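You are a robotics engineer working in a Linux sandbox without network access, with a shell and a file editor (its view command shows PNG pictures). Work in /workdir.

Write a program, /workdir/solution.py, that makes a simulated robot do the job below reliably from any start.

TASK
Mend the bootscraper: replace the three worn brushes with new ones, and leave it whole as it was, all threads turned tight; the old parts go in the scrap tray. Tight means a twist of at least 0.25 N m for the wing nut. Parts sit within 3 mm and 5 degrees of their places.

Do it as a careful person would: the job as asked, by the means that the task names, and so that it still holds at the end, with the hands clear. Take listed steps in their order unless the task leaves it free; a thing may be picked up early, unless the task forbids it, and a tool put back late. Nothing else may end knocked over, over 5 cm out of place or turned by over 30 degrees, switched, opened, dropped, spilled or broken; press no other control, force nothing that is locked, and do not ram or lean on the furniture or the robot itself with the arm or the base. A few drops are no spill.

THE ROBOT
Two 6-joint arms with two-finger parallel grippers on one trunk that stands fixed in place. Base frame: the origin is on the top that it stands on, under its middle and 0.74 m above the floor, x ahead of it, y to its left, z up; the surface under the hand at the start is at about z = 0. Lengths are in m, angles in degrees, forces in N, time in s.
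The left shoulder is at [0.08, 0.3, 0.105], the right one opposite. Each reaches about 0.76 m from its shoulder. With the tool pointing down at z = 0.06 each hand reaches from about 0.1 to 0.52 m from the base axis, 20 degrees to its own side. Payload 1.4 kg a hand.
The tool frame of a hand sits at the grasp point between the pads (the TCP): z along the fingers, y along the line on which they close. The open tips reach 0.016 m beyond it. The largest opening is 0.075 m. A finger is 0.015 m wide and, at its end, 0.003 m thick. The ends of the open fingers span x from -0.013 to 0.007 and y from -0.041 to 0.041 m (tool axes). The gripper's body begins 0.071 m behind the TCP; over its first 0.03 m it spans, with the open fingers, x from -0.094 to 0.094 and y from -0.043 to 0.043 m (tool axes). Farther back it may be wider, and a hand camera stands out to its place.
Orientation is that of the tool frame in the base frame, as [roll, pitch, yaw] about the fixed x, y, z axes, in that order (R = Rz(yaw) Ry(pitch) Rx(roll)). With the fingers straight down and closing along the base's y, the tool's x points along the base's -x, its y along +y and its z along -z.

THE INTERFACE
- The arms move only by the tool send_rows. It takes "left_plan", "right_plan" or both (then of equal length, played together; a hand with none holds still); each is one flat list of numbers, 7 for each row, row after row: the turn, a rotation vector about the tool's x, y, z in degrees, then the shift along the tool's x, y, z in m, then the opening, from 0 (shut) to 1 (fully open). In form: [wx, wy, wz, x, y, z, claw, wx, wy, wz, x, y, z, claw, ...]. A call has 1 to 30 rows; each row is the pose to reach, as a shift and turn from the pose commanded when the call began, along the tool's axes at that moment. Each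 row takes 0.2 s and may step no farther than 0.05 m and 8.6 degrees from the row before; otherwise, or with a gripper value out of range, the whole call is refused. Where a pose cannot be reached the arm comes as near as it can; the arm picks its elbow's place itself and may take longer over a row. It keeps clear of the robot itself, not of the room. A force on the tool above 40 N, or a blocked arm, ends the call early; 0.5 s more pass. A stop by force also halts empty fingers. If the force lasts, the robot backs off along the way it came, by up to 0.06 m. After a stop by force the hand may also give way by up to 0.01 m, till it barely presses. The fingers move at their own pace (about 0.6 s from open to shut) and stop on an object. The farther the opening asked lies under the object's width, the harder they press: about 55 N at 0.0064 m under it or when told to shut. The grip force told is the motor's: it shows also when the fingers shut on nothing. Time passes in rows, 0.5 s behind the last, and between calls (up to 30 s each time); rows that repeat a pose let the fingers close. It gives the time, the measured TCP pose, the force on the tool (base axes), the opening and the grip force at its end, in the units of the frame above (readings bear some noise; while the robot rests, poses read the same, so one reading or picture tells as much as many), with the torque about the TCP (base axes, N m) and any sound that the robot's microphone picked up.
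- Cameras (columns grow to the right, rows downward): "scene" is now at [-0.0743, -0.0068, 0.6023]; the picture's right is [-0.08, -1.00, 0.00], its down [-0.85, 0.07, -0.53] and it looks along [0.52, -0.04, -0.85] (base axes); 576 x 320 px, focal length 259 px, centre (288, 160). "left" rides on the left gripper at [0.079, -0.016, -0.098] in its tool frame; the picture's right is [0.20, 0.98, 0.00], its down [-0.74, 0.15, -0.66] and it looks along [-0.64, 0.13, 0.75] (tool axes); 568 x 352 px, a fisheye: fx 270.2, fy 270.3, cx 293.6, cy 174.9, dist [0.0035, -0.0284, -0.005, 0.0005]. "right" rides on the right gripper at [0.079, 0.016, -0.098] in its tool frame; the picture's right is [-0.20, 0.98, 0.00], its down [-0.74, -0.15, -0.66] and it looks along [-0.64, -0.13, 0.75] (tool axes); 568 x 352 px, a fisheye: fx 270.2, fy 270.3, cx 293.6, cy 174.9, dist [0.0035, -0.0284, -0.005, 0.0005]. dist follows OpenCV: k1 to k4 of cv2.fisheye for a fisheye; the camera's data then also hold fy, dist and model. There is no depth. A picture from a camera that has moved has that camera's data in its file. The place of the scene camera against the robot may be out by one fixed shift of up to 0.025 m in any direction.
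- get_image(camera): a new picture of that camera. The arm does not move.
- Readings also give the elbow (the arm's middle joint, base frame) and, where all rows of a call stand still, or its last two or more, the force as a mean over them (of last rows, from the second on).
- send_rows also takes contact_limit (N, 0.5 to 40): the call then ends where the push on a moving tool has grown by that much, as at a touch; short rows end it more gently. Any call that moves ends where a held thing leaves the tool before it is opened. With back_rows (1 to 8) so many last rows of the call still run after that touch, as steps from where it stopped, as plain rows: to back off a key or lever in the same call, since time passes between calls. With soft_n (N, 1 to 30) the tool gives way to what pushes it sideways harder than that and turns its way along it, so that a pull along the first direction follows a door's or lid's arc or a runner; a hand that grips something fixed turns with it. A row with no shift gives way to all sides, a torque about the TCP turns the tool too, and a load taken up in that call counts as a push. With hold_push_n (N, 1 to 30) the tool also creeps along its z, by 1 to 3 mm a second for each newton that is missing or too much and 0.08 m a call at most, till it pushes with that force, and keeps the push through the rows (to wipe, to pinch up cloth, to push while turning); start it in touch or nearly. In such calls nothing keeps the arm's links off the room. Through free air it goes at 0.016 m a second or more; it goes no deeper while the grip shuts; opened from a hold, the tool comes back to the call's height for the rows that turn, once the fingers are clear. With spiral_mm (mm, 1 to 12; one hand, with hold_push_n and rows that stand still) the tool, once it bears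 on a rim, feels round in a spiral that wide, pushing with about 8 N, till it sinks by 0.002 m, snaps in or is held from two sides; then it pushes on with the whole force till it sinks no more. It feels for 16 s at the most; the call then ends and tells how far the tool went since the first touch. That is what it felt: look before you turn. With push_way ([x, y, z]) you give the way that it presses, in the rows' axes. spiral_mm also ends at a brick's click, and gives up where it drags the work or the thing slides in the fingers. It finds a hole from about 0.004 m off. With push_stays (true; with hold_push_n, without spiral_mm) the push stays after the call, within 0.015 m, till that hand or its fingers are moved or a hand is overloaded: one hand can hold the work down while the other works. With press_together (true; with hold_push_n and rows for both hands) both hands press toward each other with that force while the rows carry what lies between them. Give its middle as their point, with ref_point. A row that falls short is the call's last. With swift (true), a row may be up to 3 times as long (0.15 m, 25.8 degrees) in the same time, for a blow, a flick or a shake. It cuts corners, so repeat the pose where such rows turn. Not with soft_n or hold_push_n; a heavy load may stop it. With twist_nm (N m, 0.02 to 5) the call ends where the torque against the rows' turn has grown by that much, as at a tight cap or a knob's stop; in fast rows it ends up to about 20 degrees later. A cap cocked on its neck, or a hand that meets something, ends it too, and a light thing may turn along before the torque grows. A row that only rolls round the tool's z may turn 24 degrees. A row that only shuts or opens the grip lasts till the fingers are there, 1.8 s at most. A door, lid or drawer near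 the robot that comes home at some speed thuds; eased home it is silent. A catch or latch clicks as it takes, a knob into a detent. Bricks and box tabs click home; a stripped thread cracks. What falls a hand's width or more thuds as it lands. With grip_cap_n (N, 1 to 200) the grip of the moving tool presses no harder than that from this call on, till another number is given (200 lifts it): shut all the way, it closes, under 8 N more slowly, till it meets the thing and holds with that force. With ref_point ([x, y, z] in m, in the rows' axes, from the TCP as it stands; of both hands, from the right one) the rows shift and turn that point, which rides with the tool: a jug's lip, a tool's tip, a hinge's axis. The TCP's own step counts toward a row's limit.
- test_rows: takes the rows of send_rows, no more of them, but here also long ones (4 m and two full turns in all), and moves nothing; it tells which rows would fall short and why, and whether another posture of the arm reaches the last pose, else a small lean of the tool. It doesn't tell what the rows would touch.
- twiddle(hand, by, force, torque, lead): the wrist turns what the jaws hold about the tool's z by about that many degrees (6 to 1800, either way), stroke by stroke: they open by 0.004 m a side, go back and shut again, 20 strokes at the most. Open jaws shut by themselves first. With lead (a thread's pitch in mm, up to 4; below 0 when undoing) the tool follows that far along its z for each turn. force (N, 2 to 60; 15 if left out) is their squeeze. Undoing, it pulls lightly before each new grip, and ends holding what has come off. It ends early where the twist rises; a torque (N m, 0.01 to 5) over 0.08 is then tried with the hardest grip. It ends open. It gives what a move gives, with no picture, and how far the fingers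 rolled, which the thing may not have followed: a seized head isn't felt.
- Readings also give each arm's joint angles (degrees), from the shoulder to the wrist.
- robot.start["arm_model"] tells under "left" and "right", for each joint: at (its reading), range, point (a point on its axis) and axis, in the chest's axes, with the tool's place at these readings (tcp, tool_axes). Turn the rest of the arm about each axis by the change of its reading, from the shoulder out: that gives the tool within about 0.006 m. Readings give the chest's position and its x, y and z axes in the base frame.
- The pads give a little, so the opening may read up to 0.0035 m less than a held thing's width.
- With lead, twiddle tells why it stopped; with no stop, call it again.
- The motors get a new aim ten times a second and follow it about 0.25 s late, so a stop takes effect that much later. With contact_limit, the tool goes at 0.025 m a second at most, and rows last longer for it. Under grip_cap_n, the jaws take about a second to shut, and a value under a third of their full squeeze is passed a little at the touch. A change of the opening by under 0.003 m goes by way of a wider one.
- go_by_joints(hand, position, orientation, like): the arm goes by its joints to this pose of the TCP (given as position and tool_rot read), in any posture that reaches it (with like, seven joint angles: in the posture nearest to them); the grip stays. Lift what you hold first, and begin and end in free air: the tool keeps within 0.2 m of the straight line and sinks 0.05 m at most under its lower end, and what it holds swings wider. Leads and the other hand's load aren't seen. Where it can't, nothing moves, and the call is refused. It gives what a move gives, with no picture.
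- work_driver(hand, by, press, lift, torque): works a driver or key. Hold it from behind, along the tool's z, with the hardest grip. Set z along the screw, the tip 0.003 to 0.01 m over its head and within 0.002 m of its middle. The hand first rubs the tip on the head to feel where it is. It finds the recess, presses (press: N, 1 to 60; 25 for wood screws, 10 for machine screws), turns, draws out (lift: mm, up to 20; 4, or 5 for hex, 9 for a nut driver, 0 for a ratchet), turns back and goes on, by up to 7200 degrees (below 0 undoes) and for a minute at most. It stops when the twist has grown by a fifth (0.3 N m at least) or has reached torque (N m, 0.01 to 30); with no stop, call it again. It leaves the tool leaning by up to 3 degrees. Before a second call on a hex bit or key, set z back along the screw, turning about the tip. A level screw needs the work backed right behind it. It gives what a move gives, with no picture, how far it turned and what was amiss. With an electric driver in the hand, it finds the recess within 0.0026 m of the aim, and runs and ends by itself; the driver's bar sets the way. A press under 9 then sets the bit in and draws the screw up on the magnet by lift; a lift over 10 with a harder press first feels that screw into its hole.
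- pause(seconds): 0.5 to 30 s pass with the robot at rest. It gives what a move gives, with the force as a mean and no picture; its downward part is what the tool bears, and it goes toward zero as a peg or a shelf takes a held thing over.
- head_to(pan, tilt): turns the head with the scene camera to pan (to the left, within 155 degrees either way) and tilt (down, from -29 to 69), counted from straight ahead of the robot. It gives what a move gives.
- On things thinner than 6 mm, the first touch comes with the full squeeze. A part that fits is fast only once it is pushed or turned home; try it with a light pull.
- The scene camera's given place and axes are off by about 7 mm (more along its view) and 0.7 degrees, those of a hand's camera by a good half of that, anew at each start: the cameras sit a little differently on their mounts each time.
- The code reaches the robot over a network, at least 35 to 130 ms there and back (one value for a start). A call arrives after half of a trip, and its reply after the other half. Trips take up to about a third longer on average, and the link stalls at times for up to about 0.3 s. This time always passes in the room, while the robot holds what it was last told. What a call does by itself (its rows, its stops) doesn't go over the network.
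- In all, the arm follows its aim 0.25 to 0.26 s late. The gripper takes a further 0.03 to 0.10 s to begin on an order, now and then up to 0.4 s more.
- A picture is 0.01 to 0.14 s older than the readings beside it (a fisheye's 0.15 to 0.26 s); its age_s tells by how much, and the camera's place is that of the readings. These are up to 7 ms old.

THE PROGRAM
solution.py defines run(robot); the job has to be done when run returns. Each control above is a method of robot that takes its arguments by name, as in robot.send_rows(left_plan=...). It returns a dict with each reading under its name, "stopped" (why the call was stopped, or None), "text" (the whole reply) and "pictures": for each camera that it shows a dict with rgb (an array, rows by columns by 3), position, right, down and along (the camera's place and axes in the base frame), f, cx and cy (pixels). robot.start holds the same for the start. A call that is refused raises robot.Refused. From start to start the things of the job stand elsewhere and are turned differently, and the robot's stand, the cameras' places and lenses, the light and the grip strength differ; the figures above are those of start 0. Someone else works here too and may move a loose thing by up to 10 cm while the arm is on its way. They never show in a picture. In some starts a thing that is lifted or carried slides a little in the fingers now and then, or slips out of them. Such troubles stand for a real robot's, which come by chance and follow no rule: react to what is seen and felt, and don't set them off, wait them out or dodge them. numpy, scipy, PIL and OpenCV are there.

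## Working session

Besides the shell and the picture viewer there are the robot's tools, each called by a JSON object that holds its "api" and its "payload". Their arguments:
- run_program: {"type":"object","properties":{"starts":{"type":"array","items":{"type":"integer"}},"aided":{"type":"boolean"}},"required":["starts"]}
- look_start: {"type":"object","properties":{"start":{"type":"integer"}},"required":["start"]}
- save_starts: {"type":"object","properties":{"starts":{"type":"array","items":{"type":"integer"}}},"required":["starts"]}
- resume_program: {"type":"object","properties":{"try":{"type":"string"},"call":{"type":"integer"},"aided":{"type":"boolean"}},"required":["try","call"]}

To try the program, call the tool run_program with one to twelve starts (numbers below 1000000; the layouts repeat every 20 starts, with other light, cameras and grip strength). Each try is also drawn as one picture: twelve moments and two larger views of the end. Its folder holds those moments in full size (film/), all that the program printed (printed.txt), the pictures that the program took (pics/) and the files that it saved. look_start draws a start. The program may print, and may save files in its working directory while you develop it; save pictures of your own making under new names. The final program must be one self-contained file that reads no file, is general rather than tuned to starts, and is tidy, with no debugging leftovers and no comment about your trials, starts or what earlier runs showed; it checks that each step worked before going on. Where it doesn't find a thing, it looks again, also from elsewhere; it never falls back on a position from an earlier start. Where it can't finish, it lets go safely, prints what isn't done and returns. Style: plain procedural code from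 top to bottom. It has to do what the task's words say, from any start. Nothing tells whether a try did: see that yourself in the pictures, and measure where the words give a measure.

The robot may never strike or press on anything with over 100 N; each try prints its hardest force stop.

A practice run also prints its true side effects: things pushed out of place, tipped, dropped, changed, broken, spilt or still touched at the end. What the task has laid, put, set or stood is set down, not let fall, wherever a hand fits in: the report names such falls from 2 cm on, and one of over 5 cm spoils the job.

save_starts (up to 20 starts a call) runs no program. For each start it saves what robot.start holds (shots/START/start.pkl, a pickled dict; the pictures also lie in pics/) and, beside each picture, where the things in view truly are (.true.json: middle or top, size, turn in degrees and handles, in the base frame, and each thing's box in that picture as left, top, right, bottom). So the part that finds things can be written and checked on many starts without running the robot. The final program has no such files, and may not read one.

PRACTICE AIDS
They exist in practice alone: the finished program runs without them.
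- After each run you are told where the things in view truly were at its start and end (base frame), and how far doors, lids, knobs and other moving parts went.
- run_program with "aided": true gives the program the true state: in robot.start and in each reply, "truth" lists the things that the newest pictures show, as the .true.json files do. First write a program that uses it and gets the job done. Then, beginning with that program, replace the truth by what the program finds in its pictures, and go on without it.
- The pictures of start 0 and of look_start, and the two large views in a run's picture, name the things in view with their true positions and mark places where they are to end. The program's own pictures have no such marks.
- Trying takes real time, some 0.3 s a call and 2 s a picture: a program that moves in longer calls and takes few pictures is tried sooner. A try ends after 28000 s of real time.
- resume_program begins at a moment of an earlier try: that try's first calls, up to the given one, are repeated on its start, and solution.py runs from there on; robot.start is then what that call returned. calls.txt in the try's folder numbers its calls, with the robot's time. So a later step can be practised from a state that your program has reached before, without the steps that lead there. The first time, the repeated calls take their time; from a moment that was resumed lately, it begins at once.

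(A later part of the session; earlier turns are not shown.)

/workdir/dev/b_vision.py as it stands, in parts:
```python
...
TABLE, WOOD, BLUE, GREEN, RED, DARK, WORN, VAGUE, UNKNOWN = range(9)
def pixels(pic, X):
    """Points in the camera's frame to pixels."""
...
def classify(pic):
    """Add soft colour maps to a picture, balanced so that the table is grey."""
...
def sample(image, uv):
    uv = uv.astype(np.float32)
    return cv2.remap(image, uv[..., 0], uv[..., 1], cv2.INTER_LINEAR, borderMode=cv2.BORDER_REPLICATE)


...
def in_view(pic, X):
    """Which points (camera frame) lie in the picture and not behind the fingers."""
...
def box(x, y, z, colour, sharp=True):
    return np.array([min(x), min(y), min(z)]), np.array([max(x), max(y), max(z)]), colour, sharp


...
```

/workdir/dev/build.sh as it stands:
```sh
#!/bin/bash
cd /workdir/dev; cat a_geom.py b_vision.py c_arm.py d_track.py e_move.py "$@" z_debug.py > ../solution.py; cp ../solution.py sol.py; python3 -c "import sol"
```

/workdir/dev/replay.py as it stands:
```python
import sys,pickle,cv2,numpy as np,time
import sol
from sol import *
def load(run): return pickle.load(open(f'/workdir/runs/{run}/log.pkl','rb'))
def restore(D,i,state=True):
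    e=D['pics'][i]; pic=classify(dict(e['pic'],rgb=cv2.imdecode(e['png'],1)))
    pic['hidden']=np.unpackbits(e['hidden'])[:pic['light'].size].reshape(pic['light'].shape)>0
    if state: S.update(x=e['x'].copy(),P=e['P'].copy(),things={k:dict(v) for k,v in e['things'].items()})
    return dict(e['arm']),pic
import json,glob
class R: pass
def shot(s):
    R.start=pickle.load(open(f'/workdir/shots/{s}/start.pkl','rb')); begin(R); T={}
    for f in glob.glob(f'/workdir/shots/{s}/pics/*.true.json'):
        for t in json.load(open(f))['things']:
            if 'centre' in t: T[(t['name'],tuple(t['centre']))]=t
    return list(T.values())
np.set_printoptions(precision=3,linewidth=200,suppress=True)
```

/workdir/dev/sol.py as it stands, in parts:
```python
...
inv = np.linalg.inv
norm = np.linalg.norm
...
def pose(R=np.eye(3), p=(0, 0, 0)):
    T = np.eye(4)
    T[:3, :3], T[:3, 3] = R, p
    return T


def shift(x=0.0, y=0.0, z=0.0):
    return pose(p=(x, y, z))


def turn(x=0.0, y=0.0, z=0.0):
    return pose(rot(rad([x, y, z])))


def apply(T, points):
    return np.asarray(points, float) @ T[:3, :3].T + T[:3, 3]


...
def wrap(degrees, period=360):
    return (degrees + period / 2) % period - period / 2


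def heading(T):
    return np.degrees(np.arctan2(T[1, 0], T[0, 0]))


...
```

View /workdir/pics/m.png

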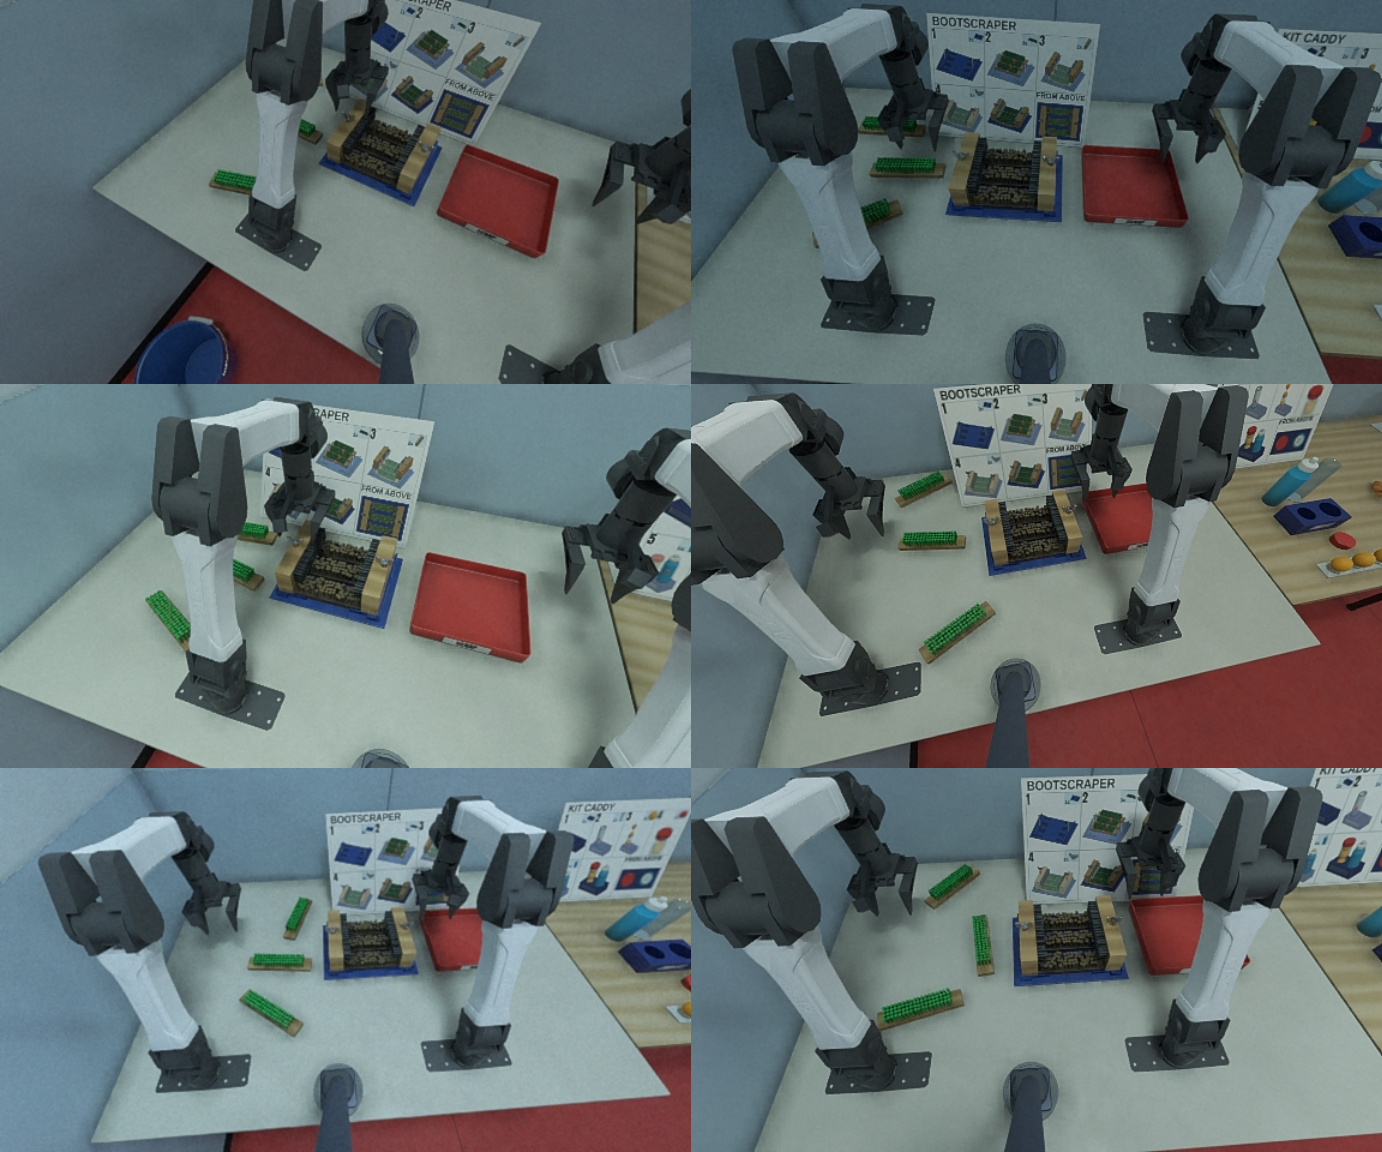

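```bash
cd /workdir/dev; cat >> b_vision.py <<'E'


# ---------------------------------------------------------------- searching pictures from above

def overhead(pic, image, xs, ys, z):
    """A picture's map laid onto the level plane at height z; zero where the plane isn't seen."""
    x, y = np.meshgrid(xs, ys)
    X = apply(inv(pic["camera"]), np.c_[x.ravel(), y.ravel(), np.full(x.size, z)])
    return sample(image, pixels(pic, X).reshape(*x.shape, 2)) * in_view(pic, X).reshape(x.shape)


def spot(pics, marks, centre, radius, z=0.0, count=1, least=0.45):
    """Where things with these coloured boxes stand at height z, best first: (score, pose), yaw within a half turn."""
    cell, band = 0.003, 0.012
    size = max(norm(np.maximum(-low, high)[:2]) for low, high, _, _ in marks) + band
    steps = cell * np.arange(-int((radius + size) / cell), int((radius + size) / cell) + 1)
    xs, ys = centre[0] + steps, centre[1] + steps
    maps = [np.max([np.minimum(*(overhead(pic, pic["maps"][colour], xs, ys, z + end[2]) for end in (low, high)))
                    for pic in pics], 0) for low, high, colour, _ in marks]
    near = cell * np.arange(-int(size / cell), int(size / cell) + 1)
    points = np.stack([*np.meshgrid(near, near), np.zeros((len(near), len(near)))], -1)
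    best, yaws = np.zeros(maps[0].shape), np.zeros(maps[0].shape)
    for yaw in range(-90, 90, 3):
        local, score, total = apply(turn(z=-yaw), points)[..., :2], 0, 0
        for (low, high, _, _), image in zip(marks, maps):
            outside = np.maximum(low[:2] - local, local - high[:2]).max(-1)
            kernel = np.clip(-outside / cell, -1, 1) * (np.abs(outside) < band)
            score = score + cv2.filter2D(image, -1, kernel.astype(np.float32), borderType=cv2.BORDER_CONSTANT)
            total += kernel[kernel > 0].sum()
        yaws[score / total > best] = yaw
        best = np.maximum(best, score / total)
    x, y = np.meshgrid(xs, ys)
    best[np.hypot(x - centre[0], y - centre[1]) > radius] = 0
    found = []
    while len(found) < count and best.max() > least:
        i = np.unravel_index(best.argmax(), best.shape)
        found.append((best[i], shift(x[i], y[i], z) @ turn(z=yaws[i])))
        local = apply(inv(found[-1][1]), np.stack([x, y, 0 * x], -1))
        best[(np.abs(local[..., 0]) < size + 0.03) & (np.abs(local[..., 1]) < 0.035)] = 0
    return found
E
python3 - <<'E'
s=open('/workdir/dev/b_vision.py').read()
s=s.replace("for end in (low, high)))","for end in (low, high)))")
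open('/workdir/dev/b_vision.py','w').write(s)
E
./build.sh x3.py; cat > t_survey.py <<'E'
from replay import *
BASE_MARKS=[box((-.105,.105),(-.135,.135),(.007,.007),BLUE)]+[box((-.088,.088),(s*.0775,s*.1135),(.086,.086),WOOD) for s in(-1,1)]
TRAY=[box((-.112,.112),(-.112,.112),(.002,.033),RED)]
NEW=[box((-.075,.075),(-.018,.018),(.018,.036),GREEN)]
for s in range(20):
    T=shot(s); p=classify(dict(R.start['pictures']['scene'])); p['camera']=pose(np.c_[p['right'],p['down'],p['along']],p['position'])
    out=[]; t0=time.time()
    for name,marks,n,per in(('bootscraper base',BASE_MARKS,1,180),('scrap tray',TRAY,1,90),('green sole brush',NEW,5,180)):
        for sc,P in spot([p],marks,(.3,.05),.6,count=n,least=.15):
            t=min((t for t in T if t['name']==name),key=lambda t:norm(P[:2,3]-t['centre'][:2]))
            out.append('%s %.2f %4.0f %4.0f %3.0f|'%(name[0],sc,*(1000*(P[:2,3]-t['centre'][:2])),wrap(heading(P)-t['yaw']+(90 if name[0]=='b' else 0),per)))
    print(s,*out,'%.1f'%(time.time()-t0))
E
python3 t_survey.py
```

```text
0 b 0.57    2   -7   0| s 0.43   10  -13   0| g 0.78    0   -3  -2| g 0.76    5   -2   2| g 0.68    0   -2  -2| 5.7
1 b 0.58   20    2   0| s 0.38   19   -1   0| g 0.73   25    4   1| g 0.67   18    2   2| g 0.64   19    1  -1| 5.8
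2 b 0.49   -1    7   0| s 0.60   -5    4   0| g 0.71    2    5   3| g 0.67   -2    6  -1| g 0.50    1    4  -1| g 0.17  -49  -49 -87| g 0.16   43   52  89| 5.7
3 b 0.57    5   -1   0| s 0.70    7   -7   0| g 0.45  -11   50  -1| g 0.18    1    7   6| g 0.18   58  -32 -69| g 0.17   58  -71  69| g 0.17   37   -2 -30| 5.3
4 b 0.55   29   21   0| s 0.71   31   15   0| g 0.79   36   34   0| g 0.34   45   43  -3| g 0.30   26   33   0| g 0.21   62   42 -42| g 0.20    9   58 -42| 5.0
5 b 0.49   13    0   0| s 0.59   21  -12   0| g 0.73   25   14   2| g 0.64   13    9   1| g 0.56    8    3   1| 4.9
6 b 0.54   14   11   0| s 0.37   10    8  -3| g 0.74   18   15  -3| g 0.69   22   13   0| g 0.63   22   18  -2| 4.1
7 b 0.56   -2  -15   0| s 0.53   -6  -18  -3| g 0.67    2  -11   1| g 0.63    1  -12   1| g 0.56    5  -12   1| g 0.21   59   25  76| g 0.17   67  -36 -80| 4.5
8 b 0.51   20   -1   0| s 0.62   25  -10   0| g 0.79   16   10  -1| g 0.32   25   11   1| g 0.26   21   14   2| g 0.23   54   -4 -37| g 0.17   61    8 -38| 4.7
9 b 0.51    5    7   0| s 0.63   10   -2   0| g 0.64    7   10   1| g 0.64    5   11   1| g 0.54    7   14   1| g 0.23  -29   20 -41| g 0.20   34  -73  46| 4.7
10 b 0.50    8   -1   0| s 0.47   16  -10   0| g 0.71    8    9   0| g 0.60    3    5  -1| g 0.58   12   12   1| g 0.19  -48   30 -71| 5.5
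11 b 0.53    2    7   0| s 0.63    1    4   0| g 0.73   -1   12   0| g 0.68   -0   13  -1| g 0.62    1   16  -1| g 0.22  -48   67  86| g 0.15  -35  -50  89| 5.2
12 b 0.58   14   15   0| s 0.73   16    9   0| g 0.73   18   19   1| g 0.47    5   -6   1| g 0.27  -39   40 -89| g 0.24   18   29 -10| g 0.23  -46   -3 -59| 4.7
13 b 0.42   17   14   0| s 0.48   31    2   3| g 0.77   27   28   1| g 0.72   46   29   2| g 0.64   10   18   1| 5.9
14 b 0.52   23   -7   0| s 0.43   25  -16  -3| g 0.72   24    4  -1| g 0.67   39   -3  -1| g 0.56   29    1   0| 5.5
15 b 0.58   13   -1   0| s 0.48   21   -7   0| g 0.71   20    3  -1| g 0.69   16    2   1| g 0.64   10    5   0| 4.4
16 b 0.57   -4   -4   0| s 0.41   -8  -10  -3| g 0.73   -4    1  -1| g 0.70    4    6  -1| g 0.66    0    5   0| 4.1
17 b 0.57   -2   -6   0| s 0.58   -6   -6   0| g 0.74    2    1   1| g 0.69   -2   -3   1| g 0.46    2   -2   3| g 0.17   14   64  75| g 0.16  -16   91 -60| 4.5
18 b 0.54   -2    3   0| s 0.57   -3   -3  -3| g 0.76    7   10  -1| g 0.63    0    2   1| g 0.58   -4    1   0| g 0.19  -69  -25  85| 5.3
19 b 0.58   13    8   0| s 0.45   15    2   0| g 0.78   23   15   0| g 0.64   15   11   1| g 0.59   17   15   2| 4.4
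```

```bash
cd /workdir; ls; ls dev runs; wc -l dev/*.py; cat dev/build.sh
```

```text
dev
pics
runs
shots
solution.py
start0
dev:
V.npy
a_geom.py
b_vision.py
build.sh
c_arm.py
d_track.py
dims.py
e_move.py
fits.pkl
fits2.pkl
kin.py
mont.py
old
replay.py
sol.py
t_survey.py
view.py
vis0.py
vis1.py
x1.py
x2.py
x3.py
z_debug.py

runs:
002_start2
003_start2
003_start4
003_start5
004_start5
005_start0
005_start5
006_start0
006_start2
006_start5
   75 dev/a_geom.py
  233 dev/b_vision.py
   61 dev/c_arm.py
  132 dev/d_track.py
   23 dev/dims.py
  115 dev/e_move.py
   42 dev/kin.py
   16 dev/mont.py
   18 dev/replay.py
  697 dev/sol.py
   12 dev/t_survey.py
   21 dev/view.py
   46 dev/vis0.py
  139 dev/vis1.py
   25 dev/x1.py
   33 dev/x2.py
   49 dev/x3.py
   32 dev/z_debug.py
 1769 total
#!/bin/bash
cd /workdir/dev; cat a_geom.py b_vision.py c_arm.py d_track.py e_move.py "$@" z_debug.py > ../solution.py; cp ../solution.py sol.py; python3 -c "import sol"
```

```bash
cd /workdir/dev; cat a_geom.py b_vision.py
```

```text
import cv2
import numpy as np
from scipy.spatial.transform import Rotation
from scipy.special import expit

inv = np.linalg.inv
norm = np.linalg.norm
rad = np.radians


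class Trouble(Exception):
    """A step could not be done."""


# ---------------------------------------------------------------- geometry

def rot(vector):
    return cv2.Rodrigues(np.asarray(vector, float))[0]


def rotvec(R):
    return Rotation.from_matrix(R).as_rotvec()


def pose(R=np.eye(3), p=(0, 0, 0)):
    T = np.eye(4)
    T[:3, :3], T[:3, 3] = R, p
    return T


def shift(x=0.0, y=0.0, z=0.0):
    return pose(p=(x, y, z))


def turn(x=0.0, y=0.0, z=0.0):
    return pose(rot(rad([x, y, z])))


def apply(T, points):
    return np.asarray(points, float) @ T[:3, :3].T + T[:3, 3]


def nudge(six):
    return pose(rot(six[3:]), six[:3])


def unnudge(T):
    return np.r_[T[:3, 3], rotvec(T[:3, :3])]


def cross_matrix(v):
    return np.array([[0, -v[2], v[1]], [v[2], 0, -v[0]], [-v[1], v[0], 0]])


def wrap(degrees, period=360):
    return (degrees + period / 2) % period - period / 2


def heading(T):
    return np.degrees(np.arctan2(T[1, 0], T[0, 0]))


def down(x=0.0, y=0.0, z=0.0, yaw=0.0, lean=0.0):
    """Tool pose with the fingers down; they lean towards yaw, away from the camera."""
    return shift(x, y, z) @ turn(z=yaw) @ turn(y=180 - lean)


def blend(A, B, t):
    return pose(A[:3, :3] @ rot(t * rotvec(A[:3, :3].T @ B[:3, :3])), A[:3, 3] + t * (B[:3, 3] - A[:3, 3]))


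def apart(A, B):
    """Distance in m and angle in degrees between two poses."""
    return norm(A[:3, 3] - B[:3, 3]), np.degrees(norm(rotvec(A[:3, :3].T @ B[:3, :3])))


# ---------------------------------------------------------------- pictures

TABLE, WOOD, BLUE, GREEN, RED, DARK, WORN, VAGUE, UNKNOWN = range(9)


def pixels(pic, X):
    """Points in the camera's frame to pixels."""
    r = np.hypot(X[:, 0], X[:, 1]) + 1e-12
    if "dist" in pic:
        th = np.arctan2(r, X[:, 2])
        s = th * np.polyval([*pic["dist"][::-1], 1], th * th) / r
    else:
        s = 1 / np.maximum(X[:, 2], 1e-3)
    return np.c_[pic["cx"] + pic["f"] * s * X[:, 0], pic["cy"] + pic.get("fy", pic["f"]) * s * X[:, 1]]


def rays(pic, uv):
    """Pixels to unit directions in the camera's frame."""
    x = (uv[:, 0] - pic["cx"]) / pic["f"]
    y = (uv[:, 1] - pic["cy"]) / pic.get("fy", pic["f"])
    r = np.hypot(x, y) + 1e-12
    th = np.arctan(r)
    if "dist" in pic:
        for _ in range(7):
            th = r / np.polyval([*pic["dist"][::-1], 1], th * th)
    return np.c_[np.sin(th) * x / r, np.sin(th) * y / r, np.cos(th)]


def classify(pic):
    """Add soft colour maps to a picture, balanced so that the table is grey."""
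    img = cv2.GaussianBlur(pic["rgb"].astype(np.float32), (0, 0), 0.7)
    logs = np.log(img + 6)
    a, b, light = logs[..., 0] - logs[..., 1], logs[..., 2] - logs[..., 1], img.mean(2)
    bright = light > np.percentile(light, 65)
    grey = bright & (np.abs(a + 0.1) < 0.2) & (np.abs(b + 0.04) < 0.12)
    grey = grey if grey.sum() > 500 else bright
    counts, a_bins, b_bins = np.histogram2d(a[grey], b[grey], bins=(70, 60), range=((-0.35, 0.35), (-0.3, 0.3)))
    i, j = np.unravel_index(cv2.GaussianBlur(counts, (0, 0), 2).argmax(), counts.shape)
    a, b, light = a - a_bins[i] - 0.005, b - b_bins[j] - 0.005, light / np.median(light[grey])
    tan, off_tan = 0.45 * a - 0.89 * b, 0.89 * a + 0.45 * b
    maps = {WOOD: expit((tan - 0.17) / 0.035) * expit((0.3 - off_tan) / 0.05) * expit((off_tan + 0.22) / 0.05),
            BLUE: expit((b - 0.27) / 0.05) * expit(-(a + 0.03) / 0.05),
            GREEN: expit((-a - 0.4) / 0.07) * expit((-b - 0.1) / 0.07),
            RED: expit((a - 0.5) / 0.07) * expit((b + 0.25) / 0.05)}
    maps[DARK] = expit((0.58 - light) / 0.06) * np.prod([1 - m for m in maps.values()], 0)
    pic.update(img=img, light=light, tan=tan, hidden=np.zeros(light.shape, bool),
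               maps={k: m.astype(np.float32) for k, m in maps.items()})
    return pic


def sample(image, uv):
    uv = uv.astype(np.float32)
    return cv2.remap(image, uv[..., 0], uv[..., 1], cv2.INTER_LINEAR, borderMode=cv2.BORDER_REPLICATE)


def sample_maps(pic, colours, uv, blur=0):
    values = np.zeros(uv.shape[:2], np.float32)
    for colour in np.unique(colours):
        image = cv2.GaussianBlur(pic["maps"][colour], (0, 0), blur) if blur else pic["maps"][colour]
        values[colours == colour] = sample(image, uv[colours == colour])
    return values


def in_view(pic, X):
    """Which points (camera frame) lie in the picture and not behind the fingers."""
    uv = pixels(pic, X)
    height, width = pic["hidden"].shape
    ok = (uv[:, 0] > 4) & (uv[:, 0] < width - 5) & (uv[:, 1] > 4) & (uv[:, 1] < height - 5) & (X[:, 2] > 0.005)
    ok[ok] = ~pic["hidden"][uv[ok, 1].astype(int), uv[ok, 0].astype(int)]
    return ok


# ---------------------------------------------------------------- fitting shapes to pictures

def box(x, y, z, colour, sharp=True):
    return np.array([min(x), min(y), min(z)]), np.array([max(x), max(y), max(z)]), colour, sharp


def cast(scene, directions):
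    """Distance and colour of the first box that each ray from the camera meets."""
    depth, colour = np.full(len(directions), 9.0), np.full(len(directions), TABLE)
    for T, boxes in scene:
        back = inv(T)
        d = back[:3, :3] @ directions.T
        d[np.abs(d) < 1e-9] = 1e-9
        for low, high, kind, _ in boxes:
            a, b = (low - back[:3, 3])[:, None] / d, (high - back[:3, 3])[:, None] / d
            near, far = np.minimum(a, b).max(0), np.maximum(a, b).min(0)
            hit = (near < far) & (near > 0) & (near < depth)
            depth[hit], colour[hit] = near[hit], kind
    return depth, colour


def edge_normals(pic, T, points, directions):
    along = pixels(pic, apply(T, points + 1e-4 * directions)) - pixels(pic, apply(T, points))
    return along[:, ::-1] * [1, -1] / (norm(along, axis=1)[:, None] + 1e-12)


def outline(pic, T, boxes, others):
    """Visible points on box edges where the colour changes: points, outward normals, inner colour."""
    points, directions, colours = [], [], []
    for low, high, colour, sharp in boxes:
        for axis in range(3) if sharp else ():
            steps = np.arange(low[axis] + 0.002, high[axis] - 0.0015, 0.003)
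            for first in low, high:
                for second in low, high:
                    edge = np.empty((len(steps), 3))
                    edge[:, axis], edge[:, axis - 1], edge[:, axis - 2] = steps, first[axis - 1], second[axis - 2]
                    points.append(edge)
                    directions.append(np.tile(np.eye(3)[axis], (len(steps), 1)))
                    colours.append(np.full(len(steps), colour))
    points, directions, colours = map(np.concatenate, (points, directions, colours))
    X = apply(T, points)
    scene, distance = [(T, boxes), *others], norm(X, axis=1)
    ok = in_view(pic, X) & (cast(scene, X / distance[:, None])[0] > distance - 0.0005)
    points, colours, uv = points[ok], colours[ok], pixels(pic, X[ok])
    normals = edge_normals(pic, T, points, directions[ok])
    a, far_a, b, far_b = (cast(scene, rays(pic, uv + k * normals))[1] for k in (-0.4, -3, 0.4, 3))
    flip = b == colours
    normals[flip] *= -1
    ok = (a != b) & (a == far_a) & (b == far_b) & ((a == colours) | flip) & (np.where(flip, a, b) != UNKNOWN)
    return points[ok], normals[ok], colours[ok]


def find_edges(pic, uv, normals, colours, reach):
    """Where each colour really ends along its normal, and whether such an end was found."""
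    steps, rows = np.arange(-reach - 6, reach + 7), np.arange(len(uv))
    line = uv[:, None] + steps[None, :, None] * normals[:, None]
    share = sample_maps(pic, colours, line)
    fall = sum(share[:, 6 - k:-6 - k] - share[:, 6 + k:-6 + k] for k in (1, 2, 3)) / 3
    best = (fall * (1 - 0.3 * (steps[6:-6] / reach) ** 2)).argmax(1)
    profile = sample(pic["img"], line)[rows[:, None], best[:, None] + np.arange(13)]
    profile = np.einsum("ntk,nk->nt", profile, profile[:, 2:4].mean(1) - profile[:, 9:11].mean(1))
    slope = profile[:, :-2] - profile[:, 2:]
    peak = 3 + slope[:, 3:8].argmax(1)
    before, at, after = slope[rows, peak - 1], slope[rows, peak], slope[rows, peak + 1]
    fine = np.clip(0.5 * (before - after) / np.minimum(before - 2 * at + after, -1e-3), -1, 1)
    found = uv + (best - reach + peak - 5 + fine)[:, None] * normals
    return found, (fall[rows, best] > 0.4) & (sample(pic["hidden"].astype(np.uint8), found[None])[0] == 0)


def slide_outline(pic, uv, normals, colours, reach):
    """Shift and turn an outline in the picture to where it matches best."""
    steps = np.arange(-reach, reach + 1, 3.0)
    shifts = np.array([(a, b) for a in steps for b in steps])
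    middle, few, best = uv.mean(0), slice(None, None, len(uv) // 200 + 1), (-9, uv)
    for angle in rad(np.arange(-6, 7, 2)):
        turned = (uv - middle) @ rot([0, 0, angle])[:2, :2] + middle
        inner, outer = (sample_maps(pic, colours[few], (turned + k * normals)[few, None] + shifts, 2) for k in (-4, 4))
        score = (inner - outer).mean(0) * (1 - 0.15 * (shifts ** 2).sum(1) / reach ** 2)
        if score.max() > best[0]:
            best = score.max(), turned + shifts[score.argmax()]
    return best[1]


def align(pic, T, points, normals, found, prior, prior_info, scale):
    """Robust least squares: bring model points onto the found edges. Returns the pose and its information."""
    for _ in range(5):
        uv = pixels(pic, apply(T, points))
        miss = ((found - uv) * normals).sum(1)
        J = np.stack([((pixels(pic, apply(T @ nudge(1e-5 * e), points)) - uv) * normals).sum(1) / 1e-5
                      for e in np.eye(6)], 1)
        weight = 1 / ((1 + (miss / scale) ** 2) * max(scale, 1.8)) ** 2
        info = J.T @ (J * weight[:, None]) + prior_info
        T = T @ nudge(np.linalg.solve(info, J.T @ (weight * miss) + prior_info @ unnudge(inv(T) @ prior)))
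    return T, info


def fit(pic, prior, covariance, shape):
    """Fit a pose in the camera's frame; shape(T) gives its outline. Returns pose, covariance, share matched."""
    T, prior_info = prior, inv(covariance)
    points, normals, colours = shape(T)
    if len(points) < 20:
        return prior, covariance, 0.0
    uv = pixels(pic, apply(T, points))
    spread = sum((pixels(pic, apply(T @ nudge(e), points)) - uv) ** 2 for e in np.linalg.cholesky(covariance).T)
    spread = np.sqrt(np.median(spread.sum(1)))
    if spread > 4:
        found = slide_outline(pic, uv, normals, colours, min(3 * int(spread), 45))
        T, _ = align(pic, T, np.r_[points, points], np.repeat(np.eye(2), len(points), 0), np.r_[found, found],
                     prior, prior_info, 20)
    for reach, scale in (10, 6), (7, 3), (4, 1.5), (3, 1), (3, 1):
        points, normals, colours = shape(T)
        if len(points) < 20:
            return prior, covariance, 0.0
        found, ok = find_edges(pic, pixels(pic, apply(T, points)), normals, colours, reach)
        T, info = align(pic, T, points[ok], normals[ok], found[ok], prior, prior_info, scale)
    miss = ((found - pixels(pic, apply(T, points))) * normals).sum(1)
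    good = ok & (np.abs(miss) < 1.5)
    note_fit(pic, T, points, good)  #D
    return T, inv(info), good.mean()



# ---------------------------------------------------------------- searching pictures from above

def overhead(pic, image, xs, ys, z):
    """A picture's map laid onto the level plane at height z; zero where the plane isn't seen."""
    x, y = np.meshgrid(xs, ys)
    X = apply(inv(pic["camera"]), np.c_[x.ravel(), y.ravel(), np.full(x.size, z)])
    return sample(image, pixels(pic, X).reshape(*x.shape, 2)) * in_view(pic, X).reshape(x.shape)


def spot(pics, marks, centre, radius, z=0.0, count=1, least=0.45):
    """Where things with these coloured boxes stand at height z, best first: (score, pose), yaw within a half turn."""
    cell, band = 0.003, 0.012
    size = max(norm(np.maximum(-low, high)[:2]) for low, high, _, _ in marks) + band
    steps = cell * np.arange(-int((radius + size) / cell), int((radius + size) / cell) + 1)
    xs, ys = centre[0] + steps, centre[1] + steps
    maps = [np.max([np.minimum(*(overhead(pic, pic["maps"][colour], xs, ys, z + end[2]) for end in (low, high)))
                    for pic in pics], 0) for low, high, colour, _ in marks]
    near = cell * np.arange(-int(size / cell), int(size / cell) + 1)
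    points = np.stack([*np.meshgrid(near, near), np.zeros((len(near), len(near)))], -1)
    best, yaws = np.zeros(maps[0].shape), np.zeros(maps[0].shape)
    for yaw in range(-90, 90, 3):
        local, score, total = apply(turn(z=-yaw), points)[..., :2], 0, 0
        for (low, high, _, _), image in zip(marks, maps):
            outside = np.maximum(low[:2] - local, local - high[:2]).max(-1)
            kernel = np.clip(-outside / cell, -1, 1) * (np.abs(outside) < band)
            score = score + cv2.filter2D(image, -1, kernel.astype(np.float32), borderType=cv2.BORDER_CONSTANT)
            total += kernel[kernel > 0].sum()
        yaws[score / total > best] = yaw
        best = np.maximum(best, score / total)
    x, y = np.meshgrid(xs, ys)
    best[np.hypot(x - centre[0], y - centre[1]) > radius] = 0
    found = []
    while len(found) < count and best.max() > least:
        i = np.unravel_index(best.argmax(), best.shape)
        found.append((best[i], shift(x[i], y[i], z) @ turn(z=yaws[i])))
        local = apply(inv(found[-1][1]), np.stack([x, y, 0 * x], -1))
        best[(np.abs(local[..., 0]) < size + 0.03) & (np.abs(local[..., 1]) < 0.035)] = 0
    return found
```

```bash
cd /workdir/dev; cat c_arm.py d_track.py
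```

```text
# ---------------------------------------------------------------- the arms

SIDE = {"left": 1, "right": -1}
JOINTS = [0, 1, 3, 4, 5, 6]
OPEN = 0.075


def forward(arm, q):
    """Tool pose and Jacobian at joint angles q."""
    T, lines = arm["chest"], []
    for axis, point, angle in zip(arm["axes"], arm["points"], rad(q - arm["at"])):
        lines.append((T[:3, :3] @ axis, apply(T, point)))
        R = rot(axis * angle)
        T = T @ pose(R, point - R @ point)
    T = T @ arm["tool"]
    return T, np.array([[*(cross_matrix(a) @ (T[:3, 3] - p)), *a] for a, p in lines]).T


def inverse(arm, T, q=None):
    """Joint angles for a tool pose (near q, if given), and the degrees left to the nearest joint limit."""
    if q is None:
        out = bearing(arm, T)
        q = np.array([out * arm["axes"][0][2], 25, 76, 79, 90, wrap(heading(T @ turn(y=180)) - out) * arm["axes"][5][2]])
    for _ in range(30):
        now, J = forward(arm, q)
        miss = np.r_[T[:3, 3] - now[:3, 3], rotvec(T[:3, :3] @ now[:3, :3].T)]
        if np.abs(miss).max() < 2e-5:
            return q, min((q - arm["range"][:, 0]).min(), (arm["range"][:, 1] - q).min())
        step = np.linalg.solve(J.T @ J + 1e-5 * np.eye(6), J.T @ miss)
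        q = q + np.degrees(step * min(1, 0.4 / np.abs(step).max()))
    return q, -99.0


def bearing(arm, T):
    """The direction from the shoulder to T, in degrees."""
    x, y = T[:2, 3] - arm["points"][0][:2]
    return np.degrees(np.arctan2(y, x))


def new_arm(start, name):
    model = start["arm_model"][name]
    arm = {key: np.array(model[source], float)[JOINTS]
           for key, source in (("axes", "axis"), ("points", "point"), ("at", "at"), ("range", "range"))}
    arm["axes"] /= norm(arm["axes"], axis=1)[:, None]
    u, _, vt = np.linalg.svd(np.array(model["tool_axes"]).T)
    arm.update(name=name, side=SIDE[name], tool=pose(u @ vt, model["tcp"]), chest=shift(*start["chest position"]))
    take_readings(arm, start)
    arm.update(aim=arm["q"], sent=arm["read"], opening=arm["gap"])
    return arm


def take_readings(arm, reply):
    name = arm["name"]
    roll, pitch, yaw = reply[name + "_tool_rot"]
    arm["read"] = shift(*reply[name + "_position"]) @ turn(z=yaw) @ turn(y=pitch) @ turn(x=roll)
    arm["q"] = inverse(arm, arm["read"], np.array(reply[name + "_joint angles"], float)[JOINTS])[0]
    arm["gap"] = reply[name + "_finger_gap"]
    arm["force"] = np.array(reply[name + "_ft_force"])
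    arm["moment"] = np.array(reply[name + "_moment"])


# ---------------------------------------------------------------- what is where
# One Kalman filter holds the errors of both arms and the places (x, y, yaw) of the things.
# For each arm: joint offsets, play in the joints, a fixed shift, and the camera's place on its mount.

OFFSETS, PLAY, SHIFT, CAMERA = slice(0, 6), slice(6, 12), slice(12, 15), slice(15, 21)
PLAY_SD = np.array([0.12, 0.08, 0.08, 0.12, 0.25, 0.15])
ARM_SD = np.r_[0.6, 0.5, 0.7, 3, 2.5, 3, PLAY_SD, 0.011, 0.005, 0.004, [0.0035] * 3, [0.004] * 3]
MOUNT = {"left": pose(rot([-0.5998, -0.4878, 1.3035]), [0.0786, -0.0162, -0.0973]),
         "right": pose(rot([-0.5153, -0.6327, 1.6894]), [0.0786, 0.0162, -0.0973])}
SIGHT_SD = np.r_[[0.00015] * 3, [0.0012] * 3]

# A finger, measured from its pad: a hull around it, and the edges that the camera sees against the table.
FINGER_HULLS = [[(-8, 0, 16), (8, 0, 16), (8, 3, 16), (-8, 3, 16), (8, 8, -12), (8, 0, -12), (-28, 0, -12)],
                [(8, 8, -12), (8, 0, -12), (-28, 0, -12), (8, 26, -55), (12, 26, -72), (9, 0, -72), (-52, 0, -47),
                 (-40, 28, -63)]]
FINGER_EDGES = [([(-4.0, 0, 15.9), (-14.1, 0, 5.5), (-40.7, 0, -31.6)], [(7, 1.5, 18.8), (7, 7.1, -11.9), (7, 21.8, -47.3)]),
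                ([(-4.1, 0, 17.1), (-15.4, 0, 7.1), (-36.6, 0, -34.1)], [(7, 1.0, 21.1), (7, 7.1, -12.4), (7, 23.0, -50.3)])]

S = {}


def begin(robot):
    S.update(robot=robot, things={}, x=np.zeros(42), P=np.diag(np.tile(ARM_SD, 2) ** 2))
    S["arms"] = {name: new_arm(robot.start, name) for name in SIDE}
    for k, arm in enumerate(S["arms"].values()):
        arm.update(index=np.arange(21 * k, 21 * k + 21), load=None)


def mount(arm, x=None):
    return MOUNT[arm["name"]] @ nudge((S["x"] if x is None else x)[arm["index"]][CAMERA])


def tool(arm, x=None, q=None):
    """Where the tool really is."""
    errors = (S["x"] if x is None else x)[arm["index"]]
    return shift(*errors[SHIFT]) @ forward(arm, (arm["q"] if q is None else q) + errors[OFFSETS] + errors[PLAY])[0]


def joints_for(arm, T, near=None):
    """The joint readings at which the tool is really at T, and the degrees left to the nearest limit."""
    errors = S["x"][arm["index"]]
    q, margin = inverse(arm, shift(*-errors[SHIFT]) @ T, near)
    q = q - errors[OFFSETS] - errors[PLAY]
    return q, min((q - arm["range"][:, 0]).min(), (arm["range"][:, 1] - q).min()) if margin > -99 else margin


def put(name, boxes, T, sd, sd_yaw):
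    """Enter a thing that stands upright at T, known to within sd (m) and sd_yaw (degrees)."""
    if name not in S["things"]:
        S["things"][name] = {"index": len(S["x"]) + np.arange(3)}
        S["x"], S["P"] = np.pad(S["x"], (0, 3)), np.pad(S["P"], (0, 3))
    thing = S["things"][name]
    thing.update(boxes=boxes, z=T[2, 3])
    i = thing["index"]
    S["x"][i] = T[0, 3], T[1, 3], heading(T)
    S["P"][i, :] = S["P"][:, i] = 0
    doubt(name, sd, sd_yaw)


def doubt(name, sd, sd_yaw):
    i = S["things"][name]["index"]
    S["P"][i, i] += np.square([sd, sd, sd_yaw])


def place(name, x=None):
    thing = S["things"][name]
    px, py, yaw = (S["x"] if x is None else x)[thing["index"]]
    return shift(px, py, thing["z"]) @ turn(z=yaw)


def observe(pic, model, index, shape, least):
    """Fit model(state), a pose in the camera's frame, to the picture; if it matches, update the filter."""
    prior, H = model(S["x"]), np.zeros((6, len(S["x"])))
    for i in index:
        x = S["x"].copy()
        x[i] += 1e-4
        H[:, i] = unnudge(inv(prior) @ model(x)) / 1e-4
    covariance = H @ S["P"] @ H.T + np.diag(SIGHT_SD ** 2)
    T, after, share = fit(pic, prior, covariance, shape)
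    change, info = unnudge(inv(prior) @ T), inv(covariance)
    surprise = change @ info @ change
    log("   fit %.2f surprise %.1f" % (share, surprise), (1000 * (T - prior)[:3, 3]).round(1), np.degrees(change[3:]).round(1))  #D
    if share < least or surprise > 60:
        return False
    gain = S["P"] @ H.T @ info
    S["x"] = S["x"] + gain @ change
    S["P"] = S["P"] - gain @ (covariance - after) @ gain.T
    return True


def photo(arm):
    """A classified picture from a hand's camera, with the hand itself masked out."""
    pic = classify(dict(S["robot"].get_image(camera=arm["name"])["pictures"][arm["name"]]))
    hidden = np.zeros(pic["hidden"].shape, np.uint8)
    for side in -1, 1:
        for hull in FINGER_HULLS:
            corners = (np.array(hull) / 1000 + [0, arm["gap"] / 2, 0]) * [1, side, 1]
            between = np.concatenate([(t * corners[:, None] + (1 - t) * corners).reshape(-1, 3) for t in (0, 0.3, 0.5)])
            uv = pixels(pic, apply(inv(mount(arm)), between))
            cv2.fillConvexPoly(hidden, cv2.convexHull(np.round(uv).astype(np.int32)), 1)
    hidden[292:, 120:480] = 1
    v, u = np.indices(hidden.shape)
    hidden[np.hypot(u - pic["cx"], v - pic["cy"]) > 272] = 1
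    pic["hidden"] = cv2.dilate(hidden, cv2.getStructuringElement(cv2.MORPH_ELLIPSE, (11, 11))) > 0
    note_photo(arm, pic)  #D
    return pic


def see_fingers(arm, pic):
    """Find the camera's place on the hand from the outline of the open fingers."""
    pic = dict(pic, hidden=np.zeros_like(pic["hidden"]))
    points, directions = [], []
    for side, (pad_edge, back_edge) in zip((arm["side"], -arm["side"]), FINGER_EDGES):
        for edge, counts, outward in (pad_edge, (4, 25), -side), (back_edge, (14, 18), side):
            corners = (np.array(edge) / 1000 + [0, arm["gap"] / 2, 0]) * [1, side, 1]
            for a, b, count in zip(corners, corners[1:], counts):
                points += [a + t * (b - a) for t in np.linspace(0, 1, count + 2)[1:-1]]
                directions += [outward * (b - a)] * count
    points, directions = np.array(points), np.array(directions)
    return observe(pic, lambda x: inv(mount(arm, x)), arm["index"][CAMERA],
                   lambda T: (points, edge_normals(pic, T, points, directions), np.full(len(points), DARK)), 0.7)


def see(arm, pic, name, least=0.6):
    """Find a standing thing in the picture, near where it is expected."""
    thing = S["things"][name]
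    held = [(inv(mount(arm)) @ arm["load"]["pose"], arm["load"]["boxes"])] if arm["load"] else []
    log("  see", name)  #D
    return observe(pic, lambda x: inv(tool(arm, x) @ mount(arm, x)) @ place(name, x),
                   np.r_[arm["index"], thing["index"]], lambda T: outline(pic, T, thing["boxes"], held), least)
```

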